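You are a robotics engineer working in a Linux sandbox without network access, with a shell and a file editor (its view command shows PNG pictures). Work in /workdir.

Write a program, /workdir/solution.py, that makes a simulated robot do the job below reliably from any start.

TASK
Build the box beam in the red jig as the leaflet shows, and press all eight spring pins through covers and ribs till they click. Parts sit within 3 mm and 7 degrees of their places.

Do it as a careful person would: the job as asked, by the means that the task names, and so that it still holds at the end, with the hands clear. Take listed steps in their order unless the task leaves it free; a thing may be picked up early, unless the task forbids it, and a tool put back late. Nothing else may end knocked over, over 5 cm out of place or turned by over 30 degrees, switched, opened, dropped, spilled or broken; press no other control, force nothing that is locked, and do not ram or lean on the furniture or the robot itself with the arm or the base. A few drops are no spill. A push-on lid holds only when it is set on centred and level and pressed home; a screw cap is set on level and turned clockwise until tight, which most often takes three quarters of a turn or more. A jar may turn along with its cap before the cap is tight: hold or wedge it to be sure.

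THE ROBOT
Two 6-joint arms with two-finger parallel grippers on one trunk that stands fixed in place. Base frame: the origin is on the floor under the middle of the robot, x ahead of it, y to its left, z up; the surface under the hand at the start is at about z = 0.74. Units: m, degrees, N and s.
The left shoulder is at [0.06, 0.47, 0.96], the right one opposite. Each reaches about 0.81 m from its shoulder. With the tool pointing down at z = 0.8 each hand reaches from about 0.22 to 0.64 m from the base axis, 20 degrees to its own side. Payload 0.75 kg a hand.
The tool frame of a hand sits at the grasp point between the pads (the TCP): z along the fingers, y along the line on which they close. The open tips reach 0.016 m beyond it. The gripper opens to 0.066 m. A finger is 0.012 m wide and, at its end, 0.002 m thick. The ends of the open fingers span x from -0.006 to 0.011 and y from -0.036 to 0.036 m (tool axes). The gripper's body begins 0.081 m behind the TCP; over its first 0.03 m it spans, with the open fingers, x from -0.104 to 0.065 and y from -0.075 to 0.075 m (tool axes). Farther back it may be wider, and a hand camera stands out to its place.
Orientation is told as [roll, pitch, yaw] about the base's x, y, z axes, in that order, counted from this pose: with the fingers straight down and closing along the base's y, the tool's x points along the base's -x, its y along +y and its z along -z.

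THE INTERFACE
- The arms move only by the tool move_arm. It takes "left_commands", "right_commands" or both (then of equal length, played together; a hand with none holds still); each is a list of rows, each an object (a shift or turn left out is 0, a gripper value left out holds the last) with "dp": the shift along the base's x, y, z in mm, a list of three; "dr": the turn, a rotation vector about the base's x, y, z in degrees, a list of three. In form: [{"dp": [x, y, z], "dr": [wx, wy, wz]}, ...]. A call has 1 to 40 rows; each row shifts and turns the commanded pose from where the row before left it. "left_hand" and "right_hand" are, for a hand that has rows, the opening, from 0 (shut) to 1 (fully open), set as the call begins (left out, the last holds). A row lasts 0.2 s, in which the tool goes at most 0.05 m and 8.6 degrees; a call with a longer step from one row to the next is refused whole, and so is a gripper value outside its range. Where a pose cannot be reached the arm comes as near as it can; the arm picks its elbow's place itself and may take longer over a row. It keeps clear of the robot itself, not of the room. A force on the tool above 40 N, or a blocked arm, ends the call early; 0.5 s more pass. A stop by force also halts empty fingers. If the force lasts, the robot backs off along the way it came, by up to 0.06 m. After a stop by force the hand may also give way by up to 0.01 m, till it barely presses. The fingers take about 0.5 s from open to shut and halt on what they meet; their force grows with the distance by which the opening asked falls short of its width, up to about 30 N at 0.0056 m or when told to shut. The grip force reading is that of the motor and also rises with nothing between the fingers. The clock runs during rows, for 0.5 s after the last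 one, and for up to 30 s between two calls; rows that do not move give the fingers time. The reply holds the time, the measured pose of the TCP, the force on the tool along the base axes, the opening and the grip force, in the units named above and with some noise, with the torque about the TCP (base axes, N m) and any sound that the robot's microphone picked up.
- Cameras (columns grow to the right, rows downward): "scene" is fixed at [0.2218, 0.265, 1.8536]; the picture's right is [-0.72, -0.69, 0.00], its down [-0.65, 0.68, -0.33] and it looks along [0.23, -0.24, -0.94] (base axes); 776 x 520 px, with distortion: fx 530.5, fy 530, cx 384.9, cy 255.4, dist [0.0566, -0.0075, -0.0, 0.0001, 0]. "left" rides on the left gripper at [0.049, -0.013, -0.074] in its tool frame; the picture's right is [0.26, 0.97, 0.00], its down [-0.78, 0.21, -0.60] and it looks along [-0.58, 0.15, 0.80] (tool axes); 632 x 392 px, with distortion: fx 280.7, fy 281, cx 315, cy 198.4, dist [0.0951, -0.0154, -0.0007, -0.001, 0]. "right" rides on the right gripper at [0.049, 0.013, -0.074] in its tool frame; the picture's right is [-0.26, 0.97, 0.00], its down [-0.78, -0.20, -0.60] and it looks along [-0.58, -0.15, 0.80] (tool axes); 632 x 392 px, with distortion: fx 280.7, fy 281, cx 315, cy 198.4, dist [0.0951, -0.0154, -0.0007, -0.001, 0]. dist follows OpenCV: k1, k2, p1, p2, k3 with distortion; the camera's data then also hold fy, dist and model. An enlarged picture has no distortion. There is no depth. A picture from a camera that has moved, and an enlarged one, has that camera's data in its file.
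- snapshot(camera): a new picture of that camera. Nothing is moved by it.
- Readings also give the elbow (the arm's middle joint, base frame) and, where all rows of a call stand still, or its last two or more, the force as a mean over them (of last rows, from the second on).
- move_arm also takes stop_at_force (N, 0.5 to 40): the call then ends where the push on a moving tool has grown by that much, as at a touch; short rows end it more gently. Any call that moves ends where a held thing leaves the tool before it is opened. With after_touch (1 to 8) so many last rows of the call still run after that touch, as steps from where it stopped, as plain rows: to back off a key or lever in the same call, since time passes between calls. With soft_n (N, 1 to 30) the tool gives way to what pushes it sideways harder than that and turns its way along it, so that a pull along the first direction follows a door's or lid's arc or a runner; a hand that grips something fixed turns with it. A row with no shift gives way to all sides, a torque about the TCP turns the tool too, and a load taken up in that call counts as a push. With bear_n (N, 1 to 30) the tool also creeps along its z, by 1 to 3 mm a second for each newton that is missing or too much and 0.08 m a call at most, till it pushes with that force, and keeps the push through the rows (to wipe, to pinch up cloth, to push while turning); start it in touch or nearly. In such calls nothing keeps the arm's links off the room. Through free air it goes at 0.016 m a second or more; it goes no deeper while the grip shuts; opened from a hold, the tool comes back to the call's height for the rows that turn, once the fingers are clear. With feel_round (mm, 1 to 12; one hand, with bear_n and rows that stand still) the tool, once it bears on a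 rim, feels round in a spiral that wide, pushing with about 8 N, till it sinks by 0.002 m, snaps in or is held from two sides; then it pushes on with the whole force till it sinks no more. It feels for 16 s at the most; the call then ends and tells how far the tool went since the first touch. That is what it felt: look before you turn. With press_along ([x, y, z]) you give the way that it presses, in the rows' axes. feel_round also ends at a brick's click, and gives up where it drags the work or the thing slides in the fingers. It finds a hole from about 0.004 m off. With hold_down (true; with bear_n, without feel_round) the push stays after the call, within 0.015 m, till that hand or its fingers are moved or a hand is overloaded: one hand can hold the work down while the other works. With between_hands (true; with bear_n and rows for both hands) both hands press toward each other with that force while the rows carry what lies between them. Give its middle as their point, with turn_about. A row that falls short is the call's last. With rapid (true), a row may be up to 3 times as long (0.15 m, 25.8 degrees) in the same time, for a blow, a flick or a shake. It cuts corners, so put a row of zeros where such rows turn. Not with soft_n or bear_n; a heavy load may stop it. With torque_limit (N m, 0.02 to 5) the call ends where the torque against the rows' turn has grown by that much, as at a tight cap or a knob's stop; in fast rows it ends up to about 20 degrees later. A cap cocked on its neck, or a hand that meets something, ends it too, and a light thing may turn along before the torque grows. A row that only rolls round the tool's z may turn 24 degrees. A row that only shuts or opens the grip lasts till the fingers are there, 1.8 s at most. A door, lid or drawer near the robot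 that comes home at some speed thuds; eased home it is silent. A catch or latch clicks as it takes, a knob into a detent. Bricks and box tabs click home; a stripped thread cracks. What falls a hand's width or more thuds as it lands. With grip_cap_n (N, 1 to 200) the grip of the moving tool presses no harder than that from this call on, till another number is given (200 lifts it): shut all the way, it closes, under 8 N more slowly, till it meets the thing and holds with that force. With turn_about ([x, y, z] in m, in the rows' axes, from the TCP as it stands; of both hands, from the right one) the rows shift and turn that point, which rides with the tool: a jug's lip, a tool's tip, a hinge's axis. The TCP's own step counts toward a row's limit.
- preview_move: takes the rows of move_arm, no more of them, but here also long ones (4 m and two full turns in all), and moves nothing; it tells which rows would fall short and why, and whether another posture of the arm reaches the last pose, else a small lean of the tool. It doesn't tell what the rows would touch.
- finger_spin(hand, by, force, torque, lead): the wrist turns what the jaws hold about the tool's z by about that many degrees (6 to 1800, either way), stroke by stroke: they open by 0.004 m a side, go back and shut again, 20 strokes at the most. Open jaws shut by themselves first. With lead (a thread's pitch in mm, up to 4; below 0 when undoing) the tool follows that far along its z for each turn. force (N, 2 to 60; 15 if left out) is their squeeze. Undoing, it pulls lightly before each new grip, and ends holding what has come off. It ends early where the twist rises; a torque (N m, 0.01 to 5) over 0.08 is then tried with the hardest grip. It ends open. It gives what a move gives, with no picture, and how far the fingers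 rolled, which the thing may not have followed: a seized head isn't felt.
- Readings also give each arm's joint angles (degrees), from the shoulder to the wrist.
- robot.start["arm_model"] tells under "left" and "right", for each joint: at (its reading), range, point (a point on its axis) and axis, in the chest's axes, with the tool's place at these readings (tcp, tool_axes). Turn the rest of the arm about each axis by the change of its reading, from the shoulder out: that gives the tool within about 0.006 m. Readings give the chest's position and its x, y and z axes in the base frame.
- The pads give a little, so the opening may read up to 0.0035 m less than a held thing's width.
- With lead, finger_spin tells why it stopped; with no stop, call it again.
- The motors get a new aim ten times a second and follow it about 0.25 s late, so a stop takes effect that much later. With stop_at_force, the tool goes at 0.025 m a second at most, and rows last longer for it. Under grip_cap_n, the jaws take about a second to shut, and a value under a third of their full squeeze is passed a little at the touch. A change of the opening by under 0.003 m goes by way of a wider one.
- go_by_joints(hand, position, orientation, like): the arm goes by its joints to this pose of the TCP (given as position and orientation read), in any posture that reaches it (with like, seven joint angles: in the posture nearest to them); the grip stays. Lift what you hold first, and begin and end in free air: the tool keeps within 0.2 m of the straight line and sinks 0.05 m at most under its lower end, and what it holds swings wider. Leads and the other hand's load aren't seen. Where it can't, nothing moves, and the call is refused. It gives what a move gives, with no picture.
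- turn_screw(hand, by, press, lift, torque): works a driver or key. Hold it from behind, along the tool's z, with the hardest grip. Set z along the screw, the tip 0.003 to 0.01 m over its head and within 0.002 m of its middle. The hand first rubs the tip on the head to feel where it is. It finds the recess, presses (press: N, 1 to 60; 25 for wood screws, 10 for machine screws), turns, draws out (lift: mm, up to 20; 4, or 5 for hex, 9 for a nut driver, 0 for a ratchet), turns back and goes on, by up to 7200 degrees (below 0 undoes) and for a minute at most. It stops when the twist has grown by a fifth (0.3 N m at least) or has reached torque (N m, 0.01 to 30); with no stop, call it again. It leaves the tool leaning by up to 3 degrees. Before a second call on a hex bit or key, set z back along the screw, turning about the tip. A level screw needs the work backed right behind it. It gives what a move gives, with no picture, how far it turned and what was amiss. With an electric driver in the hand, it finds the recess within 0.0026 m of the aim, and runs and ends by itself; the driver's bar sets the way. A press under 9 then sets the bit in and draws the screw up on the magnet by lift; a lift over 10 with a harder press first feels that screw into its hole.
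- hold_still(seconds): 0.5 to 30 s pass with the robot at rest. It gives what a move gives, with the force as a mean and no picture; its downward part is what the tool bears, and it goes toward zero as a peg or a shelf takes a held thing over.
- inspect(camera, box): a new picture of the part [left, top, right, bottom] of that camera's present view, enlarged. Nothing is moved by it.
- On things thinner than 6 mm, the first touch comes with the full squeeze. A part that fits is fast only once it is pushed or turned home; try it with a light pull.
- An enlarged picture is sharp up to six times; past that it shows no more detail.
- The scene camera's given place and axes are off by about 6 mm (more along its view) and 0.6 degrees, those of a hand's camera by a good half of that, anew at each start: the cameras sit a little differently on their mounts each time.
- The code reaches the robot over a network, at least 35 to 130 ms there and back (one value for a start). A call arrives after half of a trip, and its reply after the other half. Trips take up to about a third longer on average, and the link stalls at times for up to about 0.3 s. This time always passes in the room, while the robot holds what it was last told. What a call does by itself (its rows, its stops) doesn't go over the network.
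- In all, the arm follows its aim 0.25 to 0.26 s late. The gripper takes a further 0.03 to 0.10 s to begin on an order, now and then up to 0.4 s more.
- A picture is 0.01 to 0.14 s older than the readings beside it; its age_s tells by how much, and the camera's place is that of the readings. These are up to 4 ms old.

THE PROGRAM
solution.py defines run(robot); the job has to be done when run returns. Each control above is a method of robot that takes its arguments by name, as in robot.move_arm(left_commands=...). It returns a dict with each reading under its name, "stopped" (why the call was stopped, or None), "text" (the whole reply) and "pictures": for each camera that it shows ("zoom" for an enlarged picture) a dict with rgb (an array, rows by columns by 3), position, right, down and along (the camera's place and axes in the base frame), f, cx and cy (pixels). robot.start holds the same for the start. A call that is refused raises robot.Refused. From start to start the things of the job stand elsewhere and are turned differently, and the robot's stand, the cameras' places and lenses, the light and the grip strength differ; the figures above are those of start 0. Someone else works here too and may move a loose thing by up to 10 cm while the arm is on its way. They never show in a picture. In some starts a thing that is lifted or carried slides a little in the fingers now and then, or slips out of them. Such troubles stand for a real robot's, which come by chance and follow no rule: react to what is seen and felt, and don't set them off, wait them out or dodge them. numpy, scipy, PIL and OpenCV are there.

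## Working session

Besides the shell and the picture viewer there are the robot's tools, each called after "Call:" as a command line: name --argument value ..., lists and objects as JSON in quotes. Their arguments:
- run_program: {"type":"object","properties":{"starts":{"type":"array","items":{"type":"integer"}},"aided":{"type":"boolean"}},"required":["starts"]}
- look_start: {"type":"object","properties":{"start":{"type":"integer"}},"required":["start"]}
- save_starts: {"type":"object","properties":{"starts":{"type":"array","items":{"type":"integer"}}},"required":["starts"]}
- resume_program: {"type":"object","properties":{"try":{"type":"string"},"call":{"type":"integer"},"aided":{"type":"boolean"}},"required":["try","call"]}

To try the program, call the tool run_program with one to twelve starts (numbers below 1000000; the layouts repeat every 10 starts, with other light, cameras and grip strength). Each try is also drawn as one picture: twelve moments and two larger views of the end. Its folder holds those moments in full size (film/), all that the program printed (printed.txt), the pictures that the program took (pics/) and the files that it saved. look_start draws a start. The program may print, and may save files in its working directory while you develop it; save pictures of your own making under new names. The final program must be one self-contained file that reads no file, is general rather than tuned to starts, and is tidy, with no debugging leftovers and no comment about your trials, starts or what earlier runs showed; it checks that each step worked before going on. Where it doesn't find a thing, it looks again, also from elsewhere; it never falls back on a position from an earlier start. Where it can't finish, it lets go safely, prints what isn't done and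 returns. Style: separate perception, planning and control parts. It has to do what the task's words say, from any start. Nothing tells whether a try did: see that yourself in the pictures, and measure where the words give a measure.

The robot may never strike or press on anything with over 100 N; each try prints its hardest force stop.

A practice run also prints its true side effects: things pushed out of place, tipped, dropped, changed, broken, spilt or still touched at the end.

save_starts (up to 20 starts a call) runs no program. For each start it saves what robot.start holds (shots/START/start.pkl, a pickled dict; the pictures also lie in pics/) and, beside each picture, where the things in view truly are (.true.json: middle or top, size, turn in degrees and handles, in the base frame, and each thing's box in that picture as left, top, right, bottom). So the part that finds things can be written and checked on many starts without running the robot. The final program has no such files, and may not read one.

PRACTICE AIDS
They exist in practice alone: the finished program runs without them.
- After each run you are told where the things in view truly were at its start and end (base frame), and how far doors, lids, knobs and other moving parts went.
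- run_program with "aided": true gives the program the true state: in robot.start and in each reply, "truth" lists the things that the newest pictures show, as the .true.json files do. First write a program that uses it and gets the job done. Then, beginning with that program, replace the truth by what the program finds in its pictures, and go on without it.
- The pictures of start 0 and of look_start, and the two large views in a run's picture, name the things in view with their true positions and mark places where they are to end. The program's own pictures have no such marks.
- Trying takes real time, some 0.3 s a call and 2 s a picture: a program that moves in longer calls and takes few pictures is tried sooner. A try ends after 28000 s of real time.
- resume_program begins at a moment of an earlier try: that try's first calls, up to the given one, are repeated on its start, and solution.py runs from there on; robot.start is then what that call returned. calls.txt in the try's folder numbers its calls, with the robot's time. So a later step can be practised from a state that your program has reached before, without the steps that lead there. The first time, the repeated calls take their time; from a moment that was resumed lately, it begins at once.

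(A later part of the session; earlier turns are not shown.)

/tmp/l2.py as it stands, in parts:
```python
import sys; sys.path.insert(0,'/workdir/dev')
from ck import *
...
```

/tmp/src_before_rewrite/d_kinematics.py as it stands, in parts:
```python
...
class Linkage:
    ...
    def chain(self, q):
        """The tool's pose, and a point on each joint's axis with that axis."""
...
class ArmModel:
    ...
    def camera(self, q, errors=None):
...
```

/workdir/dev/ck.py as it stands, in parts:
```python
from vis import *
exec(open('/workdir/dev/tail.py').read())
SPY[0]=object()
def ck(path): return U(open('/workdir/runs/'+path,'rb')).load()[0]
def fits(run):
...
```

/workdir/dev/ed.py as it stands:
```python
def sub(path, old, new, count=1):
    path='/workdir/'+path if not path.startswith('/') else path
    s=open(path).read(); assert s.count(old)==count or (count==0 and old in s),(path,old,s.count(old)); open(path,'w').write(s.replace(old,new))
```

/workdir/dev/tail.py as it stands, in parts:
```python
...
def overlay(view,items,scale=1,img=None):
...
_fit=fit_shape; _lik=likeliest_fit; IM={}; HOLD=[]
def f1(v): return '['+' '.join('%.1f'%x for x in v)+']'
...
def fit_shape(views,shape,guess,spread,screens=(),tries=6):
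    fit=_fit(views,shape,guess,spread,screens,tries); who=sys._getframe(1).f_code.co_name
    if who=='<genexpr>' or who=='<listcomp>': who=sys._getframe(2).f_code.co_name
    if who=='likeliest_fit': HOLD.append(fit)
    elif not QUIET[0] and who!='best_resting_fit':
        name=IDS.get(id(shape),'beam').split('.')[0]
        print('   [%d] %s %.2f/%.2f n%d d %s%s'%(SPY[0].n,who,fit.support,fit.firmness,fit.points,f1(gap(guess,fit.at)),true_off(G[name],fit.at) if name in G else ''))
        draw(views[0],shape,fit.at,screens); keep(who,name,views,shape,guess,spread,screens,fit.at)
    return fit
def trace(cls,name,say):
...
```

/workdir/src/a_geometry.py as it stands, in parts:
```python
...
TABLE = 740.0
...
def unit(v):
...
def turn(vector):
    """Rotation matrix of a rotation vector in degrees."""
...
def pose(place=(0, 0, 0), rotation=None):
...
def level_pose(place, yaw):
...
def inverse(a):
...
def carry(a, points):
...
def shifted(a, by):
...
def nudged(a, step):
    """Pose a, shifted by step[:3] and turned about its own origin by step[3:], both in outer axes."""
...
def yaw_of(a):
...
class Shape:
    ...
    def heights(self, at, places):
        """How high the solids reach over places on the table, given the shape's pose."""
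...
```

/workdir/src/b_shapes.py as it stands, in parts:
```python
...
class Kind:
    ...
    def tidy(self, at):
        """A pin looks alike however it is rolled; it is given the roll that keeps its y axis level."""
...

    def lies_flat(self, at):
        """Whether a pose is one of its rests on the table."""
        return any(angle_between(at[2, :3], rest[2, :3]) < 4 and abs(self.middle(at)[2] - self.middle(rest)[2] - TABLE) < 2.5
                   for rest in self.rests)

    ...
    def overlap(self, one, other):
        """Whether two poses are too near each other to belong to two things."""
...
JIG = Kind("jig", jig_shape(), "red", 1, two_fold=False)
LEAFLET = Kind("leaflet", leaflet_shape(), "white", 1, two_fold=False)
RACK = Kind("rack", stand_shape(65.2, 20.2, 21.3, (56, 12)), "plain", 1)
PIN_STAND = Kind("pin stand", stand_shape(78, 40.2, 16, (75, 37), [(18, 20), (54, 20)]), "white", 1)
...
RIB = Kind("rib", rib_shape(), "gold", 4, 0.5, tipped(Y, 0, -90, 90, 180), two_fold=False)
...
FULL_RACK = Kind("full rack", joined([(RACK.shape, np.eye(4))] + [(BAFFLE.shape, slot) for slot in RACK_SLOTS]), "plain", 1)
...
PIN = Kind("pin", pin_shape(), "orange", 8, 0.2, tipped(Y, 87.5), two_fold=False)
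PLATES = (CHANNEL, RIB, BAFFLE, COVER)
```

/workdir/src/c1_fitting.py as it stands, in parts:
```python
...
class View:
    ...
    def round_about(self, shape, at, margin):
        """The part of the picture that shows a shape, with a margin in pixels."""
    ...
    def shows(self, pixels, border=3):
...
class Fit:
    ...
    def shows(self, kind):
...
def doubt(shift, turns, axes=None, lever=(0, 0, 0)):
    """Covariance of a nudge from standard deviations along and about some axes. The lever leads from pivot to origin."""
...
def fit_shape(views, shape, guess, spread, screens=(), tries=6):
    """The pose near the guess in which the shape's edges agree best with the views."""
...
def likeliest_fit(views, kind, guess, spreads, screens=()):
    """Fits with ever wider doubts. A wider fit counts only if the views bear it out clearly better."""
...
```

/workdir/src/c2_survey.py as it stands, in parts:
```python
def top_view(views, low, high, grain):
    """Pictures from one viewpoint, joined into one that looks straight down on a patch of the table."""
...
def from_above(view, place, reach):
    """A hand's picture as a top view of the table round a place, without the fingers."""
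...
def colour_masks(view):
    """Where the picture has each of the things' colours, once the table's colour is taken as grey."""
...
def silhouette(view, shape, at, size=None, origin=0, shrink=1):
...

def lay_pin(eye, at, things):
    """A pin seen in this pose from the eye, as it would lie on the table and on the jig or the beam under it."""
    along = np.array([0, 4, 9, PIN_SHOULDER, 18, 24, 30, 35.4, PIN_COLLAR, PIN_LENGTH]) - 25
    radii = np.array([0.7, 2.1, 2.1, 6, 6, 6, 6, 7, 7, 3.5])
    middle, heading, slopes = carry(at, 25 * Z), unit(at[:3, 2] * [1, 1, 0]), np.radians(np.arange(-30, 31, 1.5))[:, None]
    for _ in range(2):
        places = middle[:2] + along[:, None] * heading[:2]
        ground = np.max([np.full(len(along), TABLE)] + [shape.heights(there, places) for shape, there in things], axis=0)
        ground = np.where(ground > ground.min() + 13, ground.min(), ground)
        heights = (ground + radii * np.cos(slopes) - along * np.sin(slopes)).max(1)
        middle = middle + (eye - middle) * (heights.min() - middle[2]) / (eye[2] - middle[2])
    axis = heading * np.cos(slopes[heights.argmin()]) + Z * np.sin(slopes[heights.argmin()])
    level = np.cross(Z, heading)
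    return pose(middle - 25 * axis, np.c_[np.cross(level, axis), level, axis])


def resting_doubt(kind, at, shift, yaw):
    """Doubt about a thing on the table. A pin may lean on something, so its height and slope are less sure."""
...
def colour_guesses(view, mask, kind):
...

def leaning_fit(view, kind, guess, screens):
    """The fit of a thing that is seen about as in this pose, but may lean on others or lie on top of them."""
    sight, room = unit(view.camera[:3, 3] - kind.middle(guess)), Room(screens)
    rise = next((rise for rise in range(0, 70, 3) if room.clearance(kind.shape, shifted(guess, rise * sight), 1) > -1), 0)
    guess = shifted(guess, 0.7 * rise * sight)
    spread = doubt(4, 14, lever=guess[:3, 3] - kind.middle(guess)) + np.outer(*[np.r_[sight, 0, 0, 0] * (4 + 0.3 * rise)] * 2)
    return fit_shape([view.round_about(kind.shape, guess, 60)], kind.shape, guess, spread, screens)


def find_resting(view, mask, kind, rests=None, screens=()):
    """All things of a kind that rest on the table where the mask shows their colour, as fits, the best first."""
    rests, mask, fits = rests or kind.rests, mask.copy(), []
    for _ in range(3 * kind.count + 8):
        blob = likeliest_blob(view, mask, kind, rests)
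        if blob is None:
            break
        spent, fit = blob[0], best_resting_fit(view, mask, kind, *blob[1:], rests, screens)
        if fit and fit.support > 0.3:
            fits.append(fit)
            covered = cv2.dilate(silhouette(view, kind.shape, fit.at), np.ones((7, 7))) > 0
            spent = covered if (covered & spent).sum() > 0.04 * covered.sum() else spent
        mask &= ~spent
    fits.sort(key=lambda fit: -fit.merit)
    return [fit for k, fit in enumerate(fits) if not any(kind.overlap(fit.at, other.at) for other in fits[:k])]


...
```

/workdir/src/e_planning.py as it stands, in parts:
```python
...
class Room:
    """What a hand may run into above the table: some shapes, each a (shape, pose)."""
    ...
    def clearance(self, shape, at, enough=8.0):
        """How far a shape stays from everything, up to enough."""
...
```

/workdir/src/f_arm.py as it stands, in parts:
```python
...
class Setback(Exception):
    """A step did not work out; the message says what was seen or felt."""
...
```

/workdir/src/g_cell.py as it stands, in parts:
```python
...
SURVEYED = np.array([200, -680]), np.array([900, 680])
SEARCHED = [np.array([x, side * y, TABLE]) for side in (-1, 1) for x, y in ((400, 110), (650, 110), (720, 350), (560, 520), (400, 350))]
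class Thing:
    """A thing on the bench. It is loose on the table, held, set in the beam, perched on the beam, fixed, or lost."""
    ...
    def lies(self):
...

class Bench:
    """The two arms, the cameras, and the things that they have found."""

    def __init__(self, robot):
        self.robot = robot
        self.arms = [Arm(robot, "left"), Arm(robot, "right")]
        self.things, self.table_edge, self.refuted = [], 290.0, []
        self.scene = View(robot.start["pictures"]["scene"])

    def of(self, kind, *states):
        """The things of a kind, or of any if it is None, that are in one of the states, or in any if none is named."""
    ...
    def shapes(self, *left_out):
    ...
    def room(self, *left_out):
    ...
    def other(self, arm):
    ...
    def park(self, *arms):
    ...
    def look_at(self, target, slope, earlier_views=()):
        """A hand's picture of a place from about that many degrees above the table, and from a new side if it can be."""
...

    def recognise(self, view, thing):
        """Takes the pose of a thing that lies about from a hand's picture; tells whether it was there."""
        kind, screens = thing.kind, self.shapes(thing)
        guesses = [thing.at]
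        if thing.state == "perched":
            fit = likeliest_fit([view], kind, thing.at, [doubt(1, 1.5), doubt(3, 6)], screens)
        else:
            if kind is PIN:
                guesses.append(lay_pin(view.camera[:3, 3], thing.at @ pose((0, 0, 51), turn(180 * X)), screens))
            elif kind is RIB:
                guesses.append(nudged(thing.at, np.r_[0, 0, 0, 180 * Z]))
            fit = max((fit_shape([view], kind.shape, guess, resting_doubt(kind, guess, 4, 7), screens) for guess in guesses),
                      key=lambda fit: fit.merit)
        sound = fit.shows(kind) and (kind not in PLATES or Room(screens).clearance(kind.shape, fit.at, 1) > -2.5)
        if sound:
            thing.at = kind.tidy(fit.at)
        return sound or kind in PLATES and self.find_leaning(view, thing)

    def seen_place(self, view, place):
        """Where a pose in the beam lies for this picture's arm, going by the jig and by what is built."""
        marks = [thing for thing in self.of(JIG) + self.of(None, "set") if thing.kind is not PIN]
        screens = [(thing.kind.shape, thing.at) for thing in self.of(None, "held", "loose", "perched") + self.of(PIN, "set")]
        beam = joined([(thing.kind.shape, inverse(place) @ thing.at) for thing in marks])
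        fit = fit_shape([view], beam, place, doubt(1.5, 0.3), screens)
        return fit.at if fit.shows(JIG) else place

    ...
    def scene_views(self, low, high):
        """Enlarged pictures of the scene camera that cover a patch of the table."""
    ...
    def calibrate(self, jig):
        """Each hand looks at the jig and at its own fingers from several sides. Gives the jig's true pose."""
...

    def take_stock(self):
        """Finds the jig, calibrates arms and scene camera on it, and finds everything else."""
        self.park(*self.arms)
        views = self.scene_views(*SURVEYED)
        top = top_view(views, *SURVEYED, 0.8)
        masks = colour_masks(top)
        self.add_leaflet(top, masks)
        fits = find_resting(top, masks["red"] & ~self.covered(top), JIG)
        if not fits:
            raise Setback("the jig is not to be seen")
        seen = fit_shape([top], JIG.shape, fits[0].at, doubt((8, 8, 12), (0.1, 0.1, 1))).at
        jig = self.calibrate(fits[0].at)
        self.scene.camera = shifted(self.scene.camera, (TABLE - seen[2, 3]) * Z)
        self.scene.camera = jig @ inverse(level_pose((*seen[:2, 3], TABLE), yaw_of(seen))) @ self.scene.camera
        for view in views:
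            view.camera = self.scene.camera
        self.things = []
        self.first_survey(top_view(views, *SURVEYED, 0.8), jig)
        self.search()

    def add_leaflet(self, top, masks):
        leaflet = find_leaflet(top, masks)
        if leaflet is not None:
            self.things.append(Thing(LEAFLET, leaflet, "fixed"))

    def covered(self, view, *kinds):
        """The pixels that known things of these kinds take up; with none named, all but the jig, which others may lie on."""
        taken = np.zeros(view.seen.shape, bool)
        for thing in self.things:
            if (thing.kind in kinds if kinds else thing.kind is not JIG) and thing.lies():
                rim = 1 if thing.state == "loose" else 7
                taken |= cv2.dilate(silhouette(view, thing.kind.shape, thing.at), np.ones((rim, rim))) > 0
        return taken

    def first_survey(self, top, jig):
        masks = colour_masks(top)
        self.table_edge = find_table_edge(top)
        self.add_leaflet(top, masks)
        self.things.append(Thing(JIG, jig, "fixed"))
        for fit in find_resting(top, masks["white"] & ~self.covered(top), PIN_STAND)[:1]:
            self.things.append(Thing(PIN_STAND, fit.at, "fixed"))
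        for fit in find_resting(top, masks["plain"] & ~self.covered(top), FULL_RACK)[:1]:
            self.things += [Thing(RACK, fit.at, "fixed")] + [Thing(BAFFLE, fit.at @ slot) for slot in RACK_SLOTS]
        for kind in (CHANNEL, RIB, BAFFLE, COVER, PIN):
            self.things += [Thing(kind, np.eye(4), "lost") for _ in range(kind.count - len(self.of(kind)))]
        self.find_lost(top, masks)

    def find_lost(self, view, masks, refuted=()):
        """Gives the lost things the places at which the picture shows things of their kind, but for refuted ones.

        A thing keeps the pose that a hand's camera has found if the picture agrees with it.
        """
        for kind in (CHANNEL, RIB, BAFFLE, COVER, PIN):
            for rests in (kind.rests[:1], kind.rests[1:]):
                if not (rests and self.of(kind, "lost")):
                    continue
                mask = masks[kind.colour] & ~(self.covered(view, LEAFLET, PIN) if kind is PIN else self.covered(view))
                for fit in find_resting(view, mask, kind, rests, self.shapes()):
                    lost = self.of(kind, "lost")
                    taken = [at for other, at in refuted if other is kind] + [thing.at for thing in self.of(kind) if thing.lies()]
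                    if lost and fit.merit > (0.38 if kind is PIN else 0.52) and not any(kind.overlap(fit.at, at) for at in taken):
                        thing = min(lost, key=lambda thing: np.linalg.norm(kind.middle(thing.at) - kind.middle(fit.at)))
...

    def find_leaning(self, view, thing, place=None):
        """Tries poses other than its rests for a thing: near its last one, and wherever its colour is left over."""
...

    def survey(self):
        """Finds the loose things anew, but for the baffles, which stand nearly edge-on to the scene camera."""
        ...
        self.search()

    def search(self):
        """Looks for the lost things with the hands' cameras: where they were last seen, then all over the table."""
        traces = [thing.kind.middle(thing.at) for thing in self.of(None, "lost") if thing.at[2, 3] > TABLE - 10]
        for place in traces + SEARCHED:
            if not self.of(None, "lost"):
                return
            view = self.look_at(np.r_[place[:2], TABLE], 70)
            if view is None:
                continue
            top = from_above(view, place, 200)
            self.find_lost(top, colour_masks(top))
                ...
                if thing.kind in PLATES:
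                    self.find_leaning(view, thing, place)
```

View /tmp/l1.png

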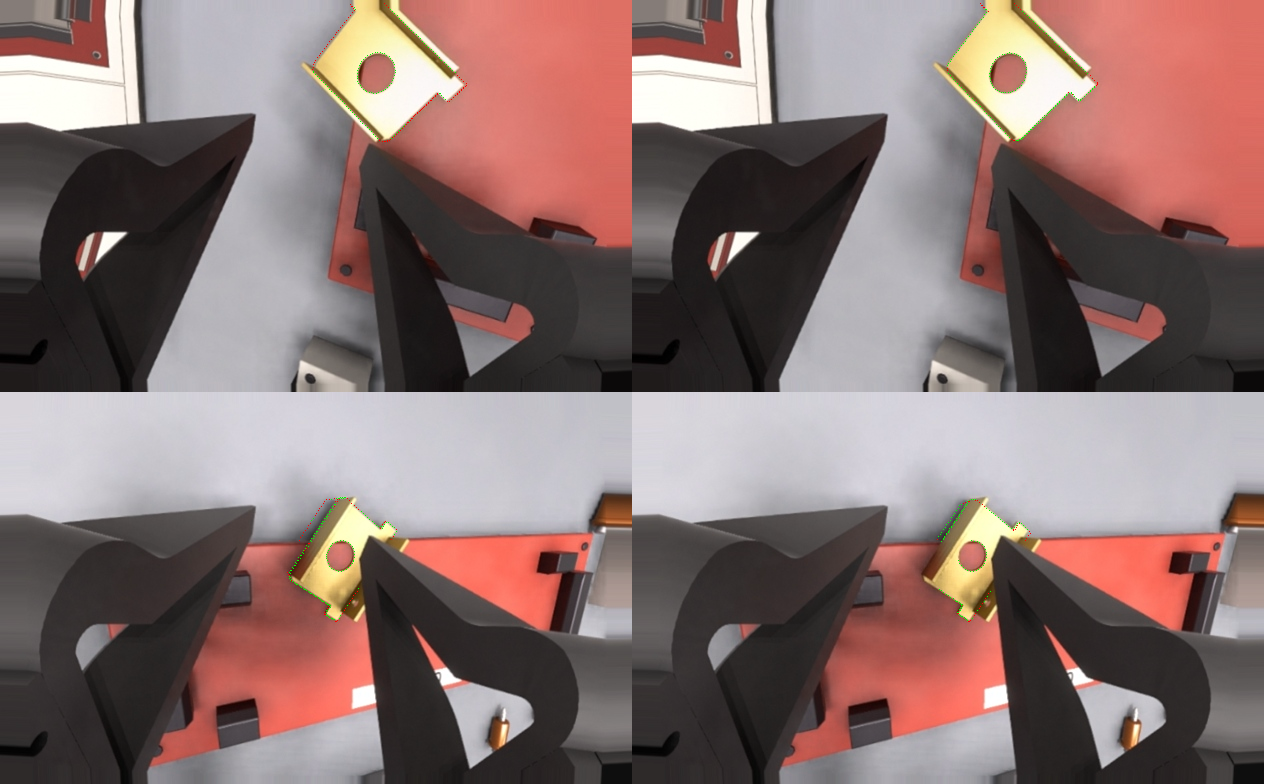

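```bash
cd /workdir; cat > /tmp/e2.py <<'EOF'
import sys; sys.path.insert(0,'/workdir/dev')
from ed import sub
G='/workdir/src/g_cell.py'; S='/workdir/src/c2_survey.py'
sub(S,'''def lay_pin(eye''','''def ground_under(points, things):
    """The height of the table, or of what stands on it, at these points. Each thing is a (shape, pose)."""
    return np.max([np.full(len(points), TABLE)] + [shape.heights(at, points[:, :2]) for shape, at in things], axis=0)


def buried(kind, at, things):
    """How deep a thing in this pose would stick in the table or in the things on it; its very rim doesn't count."""
    corners, middle = carry(at, kind.shape.corners()), kind.middle(at)
    inward = (middle - corners) * [1, 1, 0]
    corners += 2.5 * inward / np.maximum(np.linalg.norm(inward, axis=1, keepdims=True), 2.5)
    return (ground_under(corners, [(shape, there) for shape, there in things if shape is not RACK.shape]) - corners[:, 2]).max()


def lay_pin(eye''')
sub(S,'''        places = middle[:2] + along[:, None] * heading[:2]
        ground = np.max([np.full(len(along), TABLE)] + [shape.heights(there, places) for shape, there in things], axis=0)
''','''        ground = ground_under(middle + along[:, None] * heading, things)
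''')
sub(S,'''    sight, room = unit(view.camera[:3, 3] - kind.middle(guess)), Room(screens)
    rise = next((rise for rise in range(0, 70, 3) if room.clearance(kind.shape, shifted(guess, rise * sight), 1) > -1), 0)
    guess = shifted(guess, 0.7 * rise * sight)
    spread = doubt(4, 14, lever=guess[:3, 3] - kind.middle(guess)) + np.outer(*[np.r_[sight, 0, 0, 0] * (4 + 0.3 * rise)] * 2)
    return fit_shape([view.round_about(kind.shape, guess, 60)], kind.shape, guess, spread, screens)
''','''    sight = unit(view.camera[:3, 3] - kind.middle(guess))
    rise = next((rise for rise in range(0, 70, 3) if buried(kind, shifted(guess, rise * sight), screens) < 2), 0)
    guess = shifted(guess, 0.7 * rise * sight)
    spread = doubt(4, 14, lever=guess[:3, 3] - kind.middle(guess)) + np.outer(*[np.r_[sight, 0, 0, 0] * (4 + 0.3 * rise)] * 2)
    fit = fit_shape([view.round_about(kind.shape, guess, 60)], kind.shape, guess, spread, screens)
    fit.merit -= np.clip(buried(kind, fit.at, screens) - 3, 0, 5) / 40
    return fit
''')
s=open(G).read(); a=s.index('    def recognise('); b=s.index('    def seen_place(')
s=s[:a]+'''    def recognise(self, view, thing):
        """Takes the pose of a thing that lies about from a hand's picture; tells whether it was there."""
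        kind, screens = thing.kind, self.shapes(thing)
        guesses = [thing.at]
        if thing.state == "perched":
            fit = likeliest_fit([view], kind, thing.at, [doubt(1, 1.5), doubt(3, 6)], screens)
        else:
            if kind is PIN:
                guesses.append(lay_pin(view.camera[:3, 3], thing.at @ pose((0, 0, 51), turn(180 * X)), screens))
            elif kind is RIB:
                guesses.append(nudged(thing.at, np.r_[0, 0, 0, 180 * Z]))
            fit = max((fit_shape([view], kind.shape, guess, resting_doubt(kind, guess, 4, 7), screens) for guess in guesses),
                      key=lambda fit: fit.merit)
        if fit.shows(kind):
            thing.at = kind.tidy(fit.at)
        doubtful = not fit.shows(kind) or thing.state == "loose" and buried(kind, fit.at, screens) > 4
        return kind in PLATES and doubtful and self.find_leaning(view, thing, kind.middle(thing.at), 70) or fit.shows(kind)

'''+s[b:]
a=s.index('    def find_leaning('); b=s.index('    def survey(')
s=s[:a]+'''    def find_leaning(self, view, thing, place, reach):
        """Tries poses other than its rests for a thing: near its last one, and where its colour is left over round a place."""
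        kind, screens, top = thing.kind, self.shapes(thing), from_above(view, place, reach)
        others = [other for other in self.of(kind) + self.of(LEAFLET) + self.of(RACK) if other is not thing]
        guesses = [thing.at] + colour_guesses(top, colour_masks(top)[kind.colour] & ~covered(top, others), kind)
        fit = max((leaning_fit(view, kind, guess, screens) for guess in guesses), key=lambda fit: fit.merit)
        taken = any(kind.overlap(fit.at, other.at) for other in others if other.kind is kind and other.lies())
        if fit.merit > 0.48 and fit.points > 60 and not taken:
            thing.at, thing.state, thing.sighted = fit.at, "loose" if kind.lies_flat(fit.at) else "perched", True
            return True
        return False

'''+s[b:]
a=s.index('    def covered('); b=s.index('    def first_survey(')
s=s[:a]+'''    def unexplained(self, view, masks, kind):
        """The pixels of a kind's colour that no known thing takes up. Things may lie on the jig, and pins on anything."""
        others = self.of(LEAFLET) + self.of(PIN) if kind is PIN else [thing for thing in self.things if thing.kind is not JIG]
        return masks[kind.colour] & ~covered(view, others)

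'''+s[b:]
s=s.replace('''class Bench:''','''def covered(view, things):
    """The pixels that these things take up."""
    taken = np.zeros(view.seen.shape, bool)
    for thing in filter(Thing.lies, things):
        rim = 1 if thing.state == "loose" else 7
        taken |= cv2.dilate(silhouette(view, thing.kind.shape, thing.at), np.ones((rim, rim))) > 0
    return taken


class Bench:''')
open(G,'w').write(s)
sub(G,'masks["red"] & ~self.covered(top)','self.unexplained(top, masks, JIG)')
sub(G,'masks["white"] & ~self.covered(top)','self.unexplained(top, masks, PIN_STAND)')
sub(G,'masks["plain"] & ~self.covered(top)','self.unexplained(top, masks, FULL_RACK)')
sub(G,'''                mask = masks[kind.colour] & ~(self.covered(view, LEAFLET, PIN) if kind is PIN else self.covered(view))
                for fit in find_resting(view, mask, kind, rests, self.shapes()):''','''                for fit in find_resting(view, self.unexplained(view, masks, kind), kind, rests, self.shapes()):''')
sub(G,'self.find_leaning(view, thing, place)','self.find_leaning(view, thing, place, 200)')
EOF
python3 /tmp/e2.py; sed -i 's/b.find_leaning(f\[.view.\],th)/b.recognise(f["view"],th)/' /tmp/l2.py; cd /tmp; python3 /tmp/l2.py; python3 /tmp/l1.py | head -8
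```

```text
039_start32 236 True perched [551.25  20.82 743.69] [-1.   -0.06  0.02] 0.9s
039_start32 239 True loose [552.03  21.83 744.34] [-1.   -0.   -0.01] 0.9s
039_start32 236 True perched [551.25  20.82 743.69] [-1.   -0.06  0.02] 0.9s
039_start32 239 True loose [552.03  21.83 744.34] [-1.   -0.   -0.01] 0.9s
039_start39 177 True perched [630.83  66.49 753.66] [ 0.98  0.09 -0.18] 0.2s
039_start39 194 True perched [630.97  66.62 753.48] [ 0.98  0.09 -0.18] 0.2s
039_start39 211 True perched [631.04  66.75 753.59] [ 0.98  0.09 -0.18] 0.2s
039_start39 228 True perched [630.77  66.49 753.93] [ 0.98  0.08 -0.16] 0.2s
039_start39 245 True perched [630.92  66.42 753.09] [ 0.98  0.09 -0.15] 0.2s
baffle -0.4 False; baffle 0.2 False; baffle -0.4 False; channel 1 True; rib 1 True; rib 1 True; rib 1 True; rib 1 True; cover 1 True; cover 1 True; pin 1 True; pin 1 True; pin 1 True; pin 1 True; pin 1 True; pin -0.2 True; pin 1 True; pin 1 True; 
```

```bash
cd /workdir; cat > /tmp/l3.py <<'EOF'
import sys; sys.path.insert(0,'/workdir/dev')
from ck import *
SPY[0]=type('S',(),dict(n=0,truth=None))(); 
import ck as C; C.draw=lambda *a:None
job=ck('039_start32/ck_233.pkl'); b=job.bench; seen=set(); ims=[]
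for f in fits('039_start32'):
    if f['n'] in (236,239) and f['who']=='recognise' and f['name']=='RIB' and f['n'] not in seen:
        seen.add(f['n']); view=f['view']
        th=min(b.of(RIB),key=lambda t:np.linalg.norm(t.at[:3,3]-f['guess'][:3,3])); th.at=f['guess']; th.state='loose'
        top=from_above(view,RIB.middle(th.at),70); m=colour_masks(top)['gold']; sc=b.shapes(th)
        ims.append(np.hstack([top.rgb[:,:,::-1],np.dstack([m*255]*3).astype(np.uint8)]))
        for g in [th.at]+colour_guesses(top,m,RIB):
            fit=leaning_fit(view,RIB,g,sc); print(f['n'],g[2,:3],'yaw %.0f'%np.degrees(np.arctan2(g[1,1],g[0,1])),'->',RIB.middle(fit.at),fit.at[2,:3],'%.2f %.2f %.2f'%(fit.support,fit.firmness,fit.merit),'bur %.1f'%buried(RIB,fit.at,sc))
cv2.imwrite('/tmp/l1.png',cv2.resize(np.vstack(ims),None,fx=2,fy=2))
EOF
cd /tmp; python3 l3.py
```

```text
236 [-1. -0. -0.] yaw -35 -> [551.24  20.82 743.73] [-1.   -0.06  0.03] 0.74 0.70 0.60 bur 15.4
236 [1. 0. 0.] yaw -30 -> [554.97  19.83 750.45] [ 1.  0. -0.] 0.65 0.48 0.47 bur 7.8
236 [1. 0. 0.] yaw 150 -> [552.57  19.62 752.25] [ 0.99 -0.06 -0.09] 0.75 0.61 0.57 bur 9.3
236 [-0.  0. -1.] yaw 54 -> [551.67  14.87 751.75] [ 0.34 -0.05 -0.94] 0.21 0.14 0.06 bur 16.9
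236 [1. 0. 0.] yaw 54 -> [553.41  15.19 749.84] [ 0.92 -0.08 -0.38] 0.25 0.07 0.07 bur 17.0
236 [-1.  0.  0.] yaw 150 -> [552.79  22.69 743.14] [-1.    0.04  0.01] 0.70 0.61 0.54 bur 16.0
236 [-1.  0.  0.] yaw -30 -> [551.26  20.83 743.71] [-1.   -0.06  0.02] 0.74 0.70 0.60 bur 15.4
236 [1. 0. 0.] yaw -126 -> [545.09  19.16 752.71] [ 0.88 -0.04  0.47] 0.12 0.05 -0.03 bur 14.2
236 [1. 0. 0.] yaw 90 -> [563.41  23.72 744.19] [ 0.92  0.22 -0.31] 0.17 0.08 0.01 bur 25.8
239 [-1. -0. -0.] yaw -36 -> [550.7   19.17 741.22] [-0.99 -0.    0.16] 0.57 0.48 0.41 bur 19.7
239 [-0.  0. -1.] yaw 6 -> [540.9   34.32 758.08] [ 0.35  0.08 -0.93] 0.12 0.09 -0.01 bur 14.4
239 [0. 0. 1.] yaw -174 -> [550.23  35.14 753.39] [ 0.31 -0.18  0.93] 0.09 0.07 -0.04 bur 20.3
239 [-0.  0. -1.] yaw -162 -> [551.07  35.75 760.93] [ 0.12 -0.11 -0.99] 0.10 0.07 -0.04 bur 11.2
239 [1. 0. 0.] yaw -54 -> [549.38  24.66 754.11] [ 0.91 -0.07 -0.41] 0.30 0.03 0.09 bur 9.0
239 [1. 0. 0.] yaw 42 -> [551.25  16.4  756.13] [ 0.94 -0.12 -0.33] 0.21 0.11 0.05 bur 11.3
239 [-0.  0. -1.] yaw 138 -> [553.14  28.07 745.34] [ 0.1   0.07 -0.99] 0.42 0.38 0.28 bur 21.7
239 [-0.  0. -1.] yaw -42 -> [553.54  25.15 743.6 ] [-0.16  0.04 -0.99] 0.47 0.36 0.31 bur 26.6
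239 [0. 0. 1.] yaw 18 -> [553.25  43.6  757.31] [-0.14  0.52  0.84] 0.17 0.11 0.02 bur 20.7
```

```bash
cd /workdir; cat > /tmp/l3.py <<'EOF'
import sys; sys.path.insert(0,'/workdir/dev')
from ck import *
SPY[0]=type('S',(),dict(n=0,truth=None))(); 
import ck as C; C.draw=lambda *a:None
job=ck('039_start32/ck_233.pkl'); b=job.bench; seen=set(); ims=[]
for f in fits('039_start32'):
    if f['n'] in (236,239) and f['who']=='recognise' and f['name']=='RIB' and f['n'] not in seen:
        seen.add(f['n']); view=f['view']
        th=min(b.of(RIB),key=lambda t:np.linalg.norm(t.at[:3,3]-f['guess'][:3,3])); th.at=f['guess']; th.state='loose'
        sc=b.shapes(th); row=[]
        for yaw in (-33,147):
            g=level_pose((549,19.5,749.5),0)@RIB.rests[1]; g=level_pose((549,19.5,749.5),yaw-np.degrees(np.arctan2(g[1,1],g[0,1])))@RIB.rests[1]
            fit=fit_shape([view],RIB.shape,g,resting_doubt(RIB,g,4,7),sc); print(f['n'],g[2,:3],'yaw %.0f'%np.degrees(np.arctan2(g[1,1],g[0,1])),'->',RIB.middle(fit.at),fit.at[2,:3],'%.2f %.2f %.2f'%(fit.support,fit.firmness,fit.merit),'bur %.1f'%buried(RIB,fit.at,sc))
            part=view.round_about(RIB.shape,fit.at,20); row.append(cv2.resize(overlay(part,[(RIB.shape,fit.at,sc)],4),(560,520)))
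        ims.append(np.hstack(row))
cv2.imwrite('/tmp/l1.png',np.vstack(ims))
EOF
cd /tmp; python3 l3.py
```

```text
236 [1. 0. 0.] yaw -33 -> [552.16  20.75 757.48] [ 1. -0.  0.] 0.64 0.46 0.58 bur 0.7
236 [1. 0. 0.] yaw 147 -> [551.98  20.53 757.54] [ 1. -0.  0.] 0.80 0.78 0.79 bur 0.6
239 [1. 0. 0.] yaw -33 -> [551.83  20.92 758.06] [ 1. -0.  0.] 0.42 0.36 0.40 bur 0.1
239 [1. 0. 0.] yaw 147 -> [551.74  20.84 758.13] [ 1.  0. -0.] 0.66 0.60 0.64 bur -0.0
```

View /tmp/l1.png

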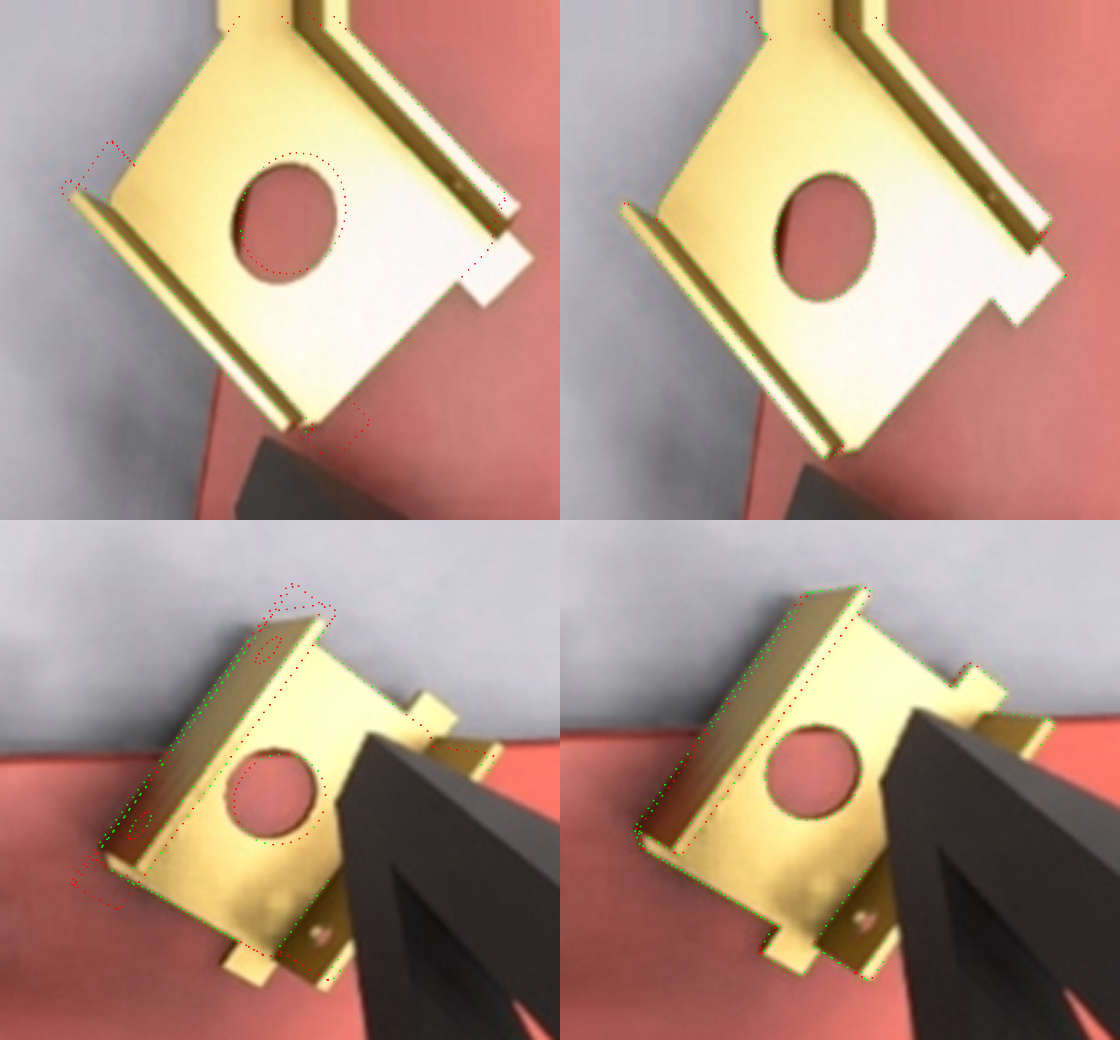

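```bash
cd /workdir; cat > /tmp/e3.py <<'EOF'
import sys; sys.path.insert(0,'/workdir/dev')
from ed import sub
G='/workdir/src/g_cell.py'; S='/workdir/src/c2_survey.py'
s=open(S).read(); a=s.index('def leaning_fit('); b=s.index('def find_resting(')
s=s[:a]+'''def leaning_fit(view, kind, guess, screens):
    """The fit of a thing that is seen about as in this pose, but may lean on others or lie on top of them."""
    sight = unit(view.camera[:3, 3] - kind.middle(guess))
    rise = next((rise for rise in range(0, 70, 2) if buried(kind, shifted(guess, rise * sight), screens) < 1.5), 0)
    depth = np.outer(*[np.r_[sight, 0, 0, 0] * (4 + 0.3 * rise)] * 2)
    leaning = doubt(4, 14, lever=guess[:3, 3] - kind.middle(guess)) + depth
    fits = [fit_shape([view.round_about(kind.shape, guess, 60)], kind.shape, shifted(guess, share * rise * sight), spread, screens)
            for share, spread in ((0.6, leaning), (1, resting_doubt(kind, guess, 6, 7)))]
    for fit in fits:
        fit.merit -= np.clip(buried(kind, fit.at, screens) - 3, 0, 6) / 40
    return max(fits, key=lambda fit: fit.merit)


'''+s[b:]
open(S,'w').write(s)
sub('/workdir/src/b_shapes.py','''    def lies_flat(self''','''    def flips(self, at):
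        """The pose, and those turned over about its middle, which have much the same outline."""
        return [at] + [at @ pose(self.centre, turn(180 * axis)) @ pose(-self.centre) for axis in (X, Y, Z)]

    def lies_flat(self''')
sub(G,'''        guesses = [thing.at]
        if thing.state == "perched":''','''        guesses = kind.flips(thing.at) if kind is RIB else [thing.at]
        if thing.state == "perched":''')
sub(G,'''            elif kind is RIB:
                guesses.append(nudged(thing.at, np.r_[0, 0, 0, 180 * Z]))
''','')
sub(G,'guesses = [thing.at] + colour_guesses(','guesses = kind.flips(thing.at) + colour_guesses(')
EOF
python3 /tmp/e3.py; cd /tmp;  python3 /tmp/l1.py | head -8
```

```text
039_start32 236 True perched [552.01  20.5  757.28] [ 1. -0.  0.] 1.6s
039_start32 239 True perched [551.73  20.75 757.97] [1. 0. 0.] 1.6s
039_start39 177 True perched [630.83  66.49 753.65] [ 0.98  0.09 -0.18] 0.7s
039_start39 194 True perched [630.98  66.62 753.47] [ 0.98  0.09 -0.18] 0.7s
039_start39 211 True perched [631.06  66.74 753.54] [ 0.98  0.09 -0.18] 0.8s
039_start39 228 True perched [630.8   66.5  753.91] [ 0.98  0.08 -0.16] 0.8s
039_start39 245 True perched [630.92  66.42 753.1 ] [ 0.98  0.09 -0.15] 0.8s
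baffle -0.4 False; baffle 0.2 False; baffle -0.4 False; channel 1 True; rib 1 True; rib 1 True; rib 1 True; rib 1 True; cover 1 True; cover 1 True; pin 1 True; pin 1 True; pin 1 True; pin 1 True; pin 1 True; pin -0.2 True; pin 1 True; pin 1 True; 
```

```bash
cd /workdir; cat > /tmp/e4.py <<'EOF'
import sys; sys.path.insert(0,'/workdir/dev')
from ed import sub
G='/workdir/src/g_cell.py'
s=open(G).read(); a=s.index('    def take_stock('); b=s.index('    def add_leaflet(')
s=s[:a]+'''    def close_views(self, places):
        """The hands' pictures of some places on the table, each with its place; they are taken only when asked for."""
        for place in places:
            view = self.look_at(np.r_[place[:2], TABLE], 70)
            if view is not None:
                yield view, place

    def find_jig(self, top):
        """The jig's rough pose: in this top view or, failing that, in a picture of a hand's camera."""
        for view in itertools.chain([top], (from_above(view, place, 300) for view, place in self.close_views(SEARCHED))):
            for fit in find_resting(view, self.unexplained(view, colour_masks(view), JIG), JIG):
                return fit.at
        raise Setback("the jig is not to be seen")

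    def take_stock(self):
        """Finds the jig, calibrates arms and scene camera on it, and finds everything else."""
        self.park(*self.arms)
        views = self.scene_views(*SURVEYED)
        top = top_view(views, *SURVEYED, 0.8)
        self.add_leaflet(top, colour_masks(top))
        rough_jig = self.find_jig(top)
        seen = fit_shape([top], JIG.shape, rough_jig, doubt((8, 8, 12), (0.1, 0.1, 1))).at
        jig = self.calibrate(rough_jig)
        self.scene.camera = shifted(self.scene.camera, (TABLE - seen[2, 3]) * Z)
        self.scene.camera = jig @ inverse(level_pose((*seen[:2, 3], TABLE), yaw_of(seen))) @ self.scene.camera
        for view in views:
            view.camera = self.scene.camera
        self.things = []
        self.first_survey(top_view(views, *SURVEYED, 0.8), jig)
        self.search()

'''+s[b:]
a=s.index('    def search(')
s=s[:a]+'''    def search(self):
        """Looks for the lost things with the hands' cameras: where they were last seen, then all over the table."""
        traces = [thing.kind.middle(thing.at) for thing in self.of(None, "lost") if thing.at[2, 3] > TABLE - 10]
        for view, place in self.close_views(itertools.takewhile(lambda _: self.of(None, "lost"), traces + SEARCHED)):
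            top = from_above(view, place, 200)
            self.find_lost(top, colour_masks(top))
            for thing in self.of(None, "lost"):
                if thing.kind in PLATES:
                    self.find_leaning(view, thing, place, 200)
'''
open(G,'w').write(s)
EOF
python3 /tmp/e4.py; cat > /tmp/l4.py <<'EOF'
import sys; sys.path.insert(0,'/workdir/dev')
from ck import *
import ck as C; C.draw=lambda *a:None; SPY[0]=type('S',(),dict(n=0,truth=None))()
for run in sorted(glob.glob('/workdir/runs/03[68]_*')):
    run=run.split('/')[-1]; seen=set(); out=[]
    try: F=fits(run)
    except Exception as e: print(run,e); continue
    for f in F:
        if f['who']=='recognise' and f['name']=='RIB' and f['n'] not in seen:
            seen.add(f['n']); m=[C._fit([f['view']],RIB.shape,g,resting_doubt(RIB,g,4,7),f['screens']).merit for g in RIB.flips(f['guess'])]
            out.append('/'.join('%.0f'%(100*x) for x in m)+('!' if np.argmax(m) else '')+('' if f['guess'][2,2]>0.9 else 'T'))
    print(run,' '.join(out))
EOF
cd /tmp; python3 l4.py; cat /tmp/s1.py
```

```text
036_start10 55/42/33/42 64/51/41/44 49/43/37/44 64/44/45/48
036_start11 60/50/32/38 55/41/38/39 68/42/27/31 55/52/28/32 71/44/35/38 57/40/33/39
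036_start16 70/47/48/49 69/53/37/44 46/38/32/34 53/43/32/31
036_start18 50/46/35/32 48/42/34/34 63/47/37/42 53/51/28/32 41/33/28/27 54/40/33/38
038_start22 55/51/27/27 50/34/30/35 67/52/41/43 51/39/29/32 59/45/39/47
038_start23 73/50/42/45 65/52/37/48 59/57/35/32 56/45/32/35 67/45/32/32 46/31/28/30
038_start27 51/37/31/35 53/40/35/36 46/36/33/33 54/44/34/34 55/44/31/31 54/42/31/32 55/44/34/32 55/45/33/32 55/46/38/35 55/43/31/31 70/52/46/43 56/47/33/39 53/44/29/27 57/39/36/40
038_start29 53/48/31/30 47/35/28/32 54/44/36/37 48/40/30/29 43/36/21/22 55/39/23/22T 47/35/20/18T 55/38/23/23T 49/36/24/21T 51/37/24/20T 52/37/26/25T 47/33/21/25T 51/37/25/26T 51/38/26/26T 49/35/19/18T 48/34/28/29T 19/19/33/49!T 52/37/26/25T 53/37/26/24T
import sys; sys.path.insert(0,'/workdir/dev')
from offline import *
for k in range(10):
    t0=time.time(); b,top,o=bench(k); print(k,[(t.kind.name) for t in b.things if t.state=='lost'],'%.1f'%(time.time()-t0), b.of(JIG)[0].at[:2,:2].round(2).tolist())
```

```bash
cd /workdir; cat > /tmp/e5.py <<'EOF'
import sys; sys.path.insert(0,'/workdir/dev')
from ed import sub
G='/workdir/src/g_cell.py'
s=open(G).read(); a=s.index('    def recognise('); b=s.index('    def seen_place(')
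s=s[:a]+'''    def recognise(self, view, thing):
        """Takes the pose of a thing that lies about from a hand's picture; tells whether it was there."""
        kind, screens = thing.kind, self.shapes(thing)
        if thing.state == "perched":
            fit = likeliest_fit([view], kind, thing.at, [doubt(1, 1.5), doubt(3, 6)], screens)
        else:
            fit = resting_fit(view, kind, thing.at, screens)
        if fit.shows(kind):
            thing.at = kind.tidy(fit.at)
        doubtful = not fit.shows(kind) or thing.state == "loose" and buried(kind, fit.at, screens) > 4
        return kind in PLATES and doubtful and self.find_leaning(view, thing, kind.middle(thing.at), 70) or fit.shows(kind)

'''+s[b:]
open(G,'w').write(s)
sub('/workdir/src/c2_survey.py','''def leaning_fit(''','''def resting_fit(view, kind, guess, screens):
    """The fit of a thing that rests about as in this pose. From afar, a pin or a rib may have been seen the wrong way round."""
    guesses = kind.flips(guess) if kind is RIB else [guess]
    if kind is PIN:
        guesses.append(lay_pin(view.camera[:3, 3], guess @ pose((0, 0, 51), turn(180 * X)), screens))
    fits = [fit_shape([view], kind.shape, guess, resting_doubt(kind, guess, 4, 7), screens) for guess in guesses]
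    return max(fits, key=lambda fit: fit.merit + 0.04 * (kind is RIB and fit is fits[0]))


def leaning_fit(''')
sub('/workdir/dev/tail.py',"    elif not QUIET[0] and who!='best_resting_fit':","    elif not QUIET[0] and who not in('best_resting_fit','leaning_fit'):")
open('/workdir/dev/tail.py','a').write('''trace(Bench,'find_leaning',lambda s,r,v,th,*a:'   [%d] LEANING %s %s %s %s %s'%(SPY[0].n,th.kind.name,r,th.state,f1(th.kind.middle(th.at)),f1(th.at[2,:3])))
''')
EOF
python3 /tmp/e5.py; python3 /tmp/s1.py; python3 dev/build.py dev/tail.py dev/t2.py; cat dev/brief.sh
```

```text
0 [] 3.8 [[-0.01, -1.0], [1.0, -0.01]]
1 [] 3.1 [[-0.0, -1.0], [1.0, -0.0]]
2 [] 4.6 [[-0.0, -1.0], [1.0, -0.0]]
3 ['pin'] 4.1 [[-0.0, -1.0], [1.0, -0.0]]
4 [] 4.3 [[0.01, -1.0], [1.0, 0.01]]
5 [] 5.0 [[0.01, -1.0], [1.0, 0.01]]
6 [] 4.5 [[0.01, -1.0], [1.0, 0.01]]
7 [] 3.9 [[-0.01, -1.0], [1.0, -0.01]]
8 [] 3.9 [[-0.0, -1.0], [1.0, -0.0]]
9 [] 5.4 [[0.01, -1.0], [1.0, 0.01]]
2808 lines
#!/bin/bash
# brief.sh [run]: setbacks and results
cd /workdir/runs; d=${1:-$(ls -d [0-9]* | tail -1)}; for x in ${d%%_*}*; do echo "## $x"; awk '/^=== checkpoint/{g=$6} /^!!|^RESULT|^DISCARD|^PUSH|^PRESS HOME|^SEARCH|thud|Error|^  File/{print "g" g, $0}' $x/printed.txt | sed 's/  */ /g; s/\[ /[/g; s/; the commanded.*//; s/(the readings.*//' | cut -c1-170; done
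```

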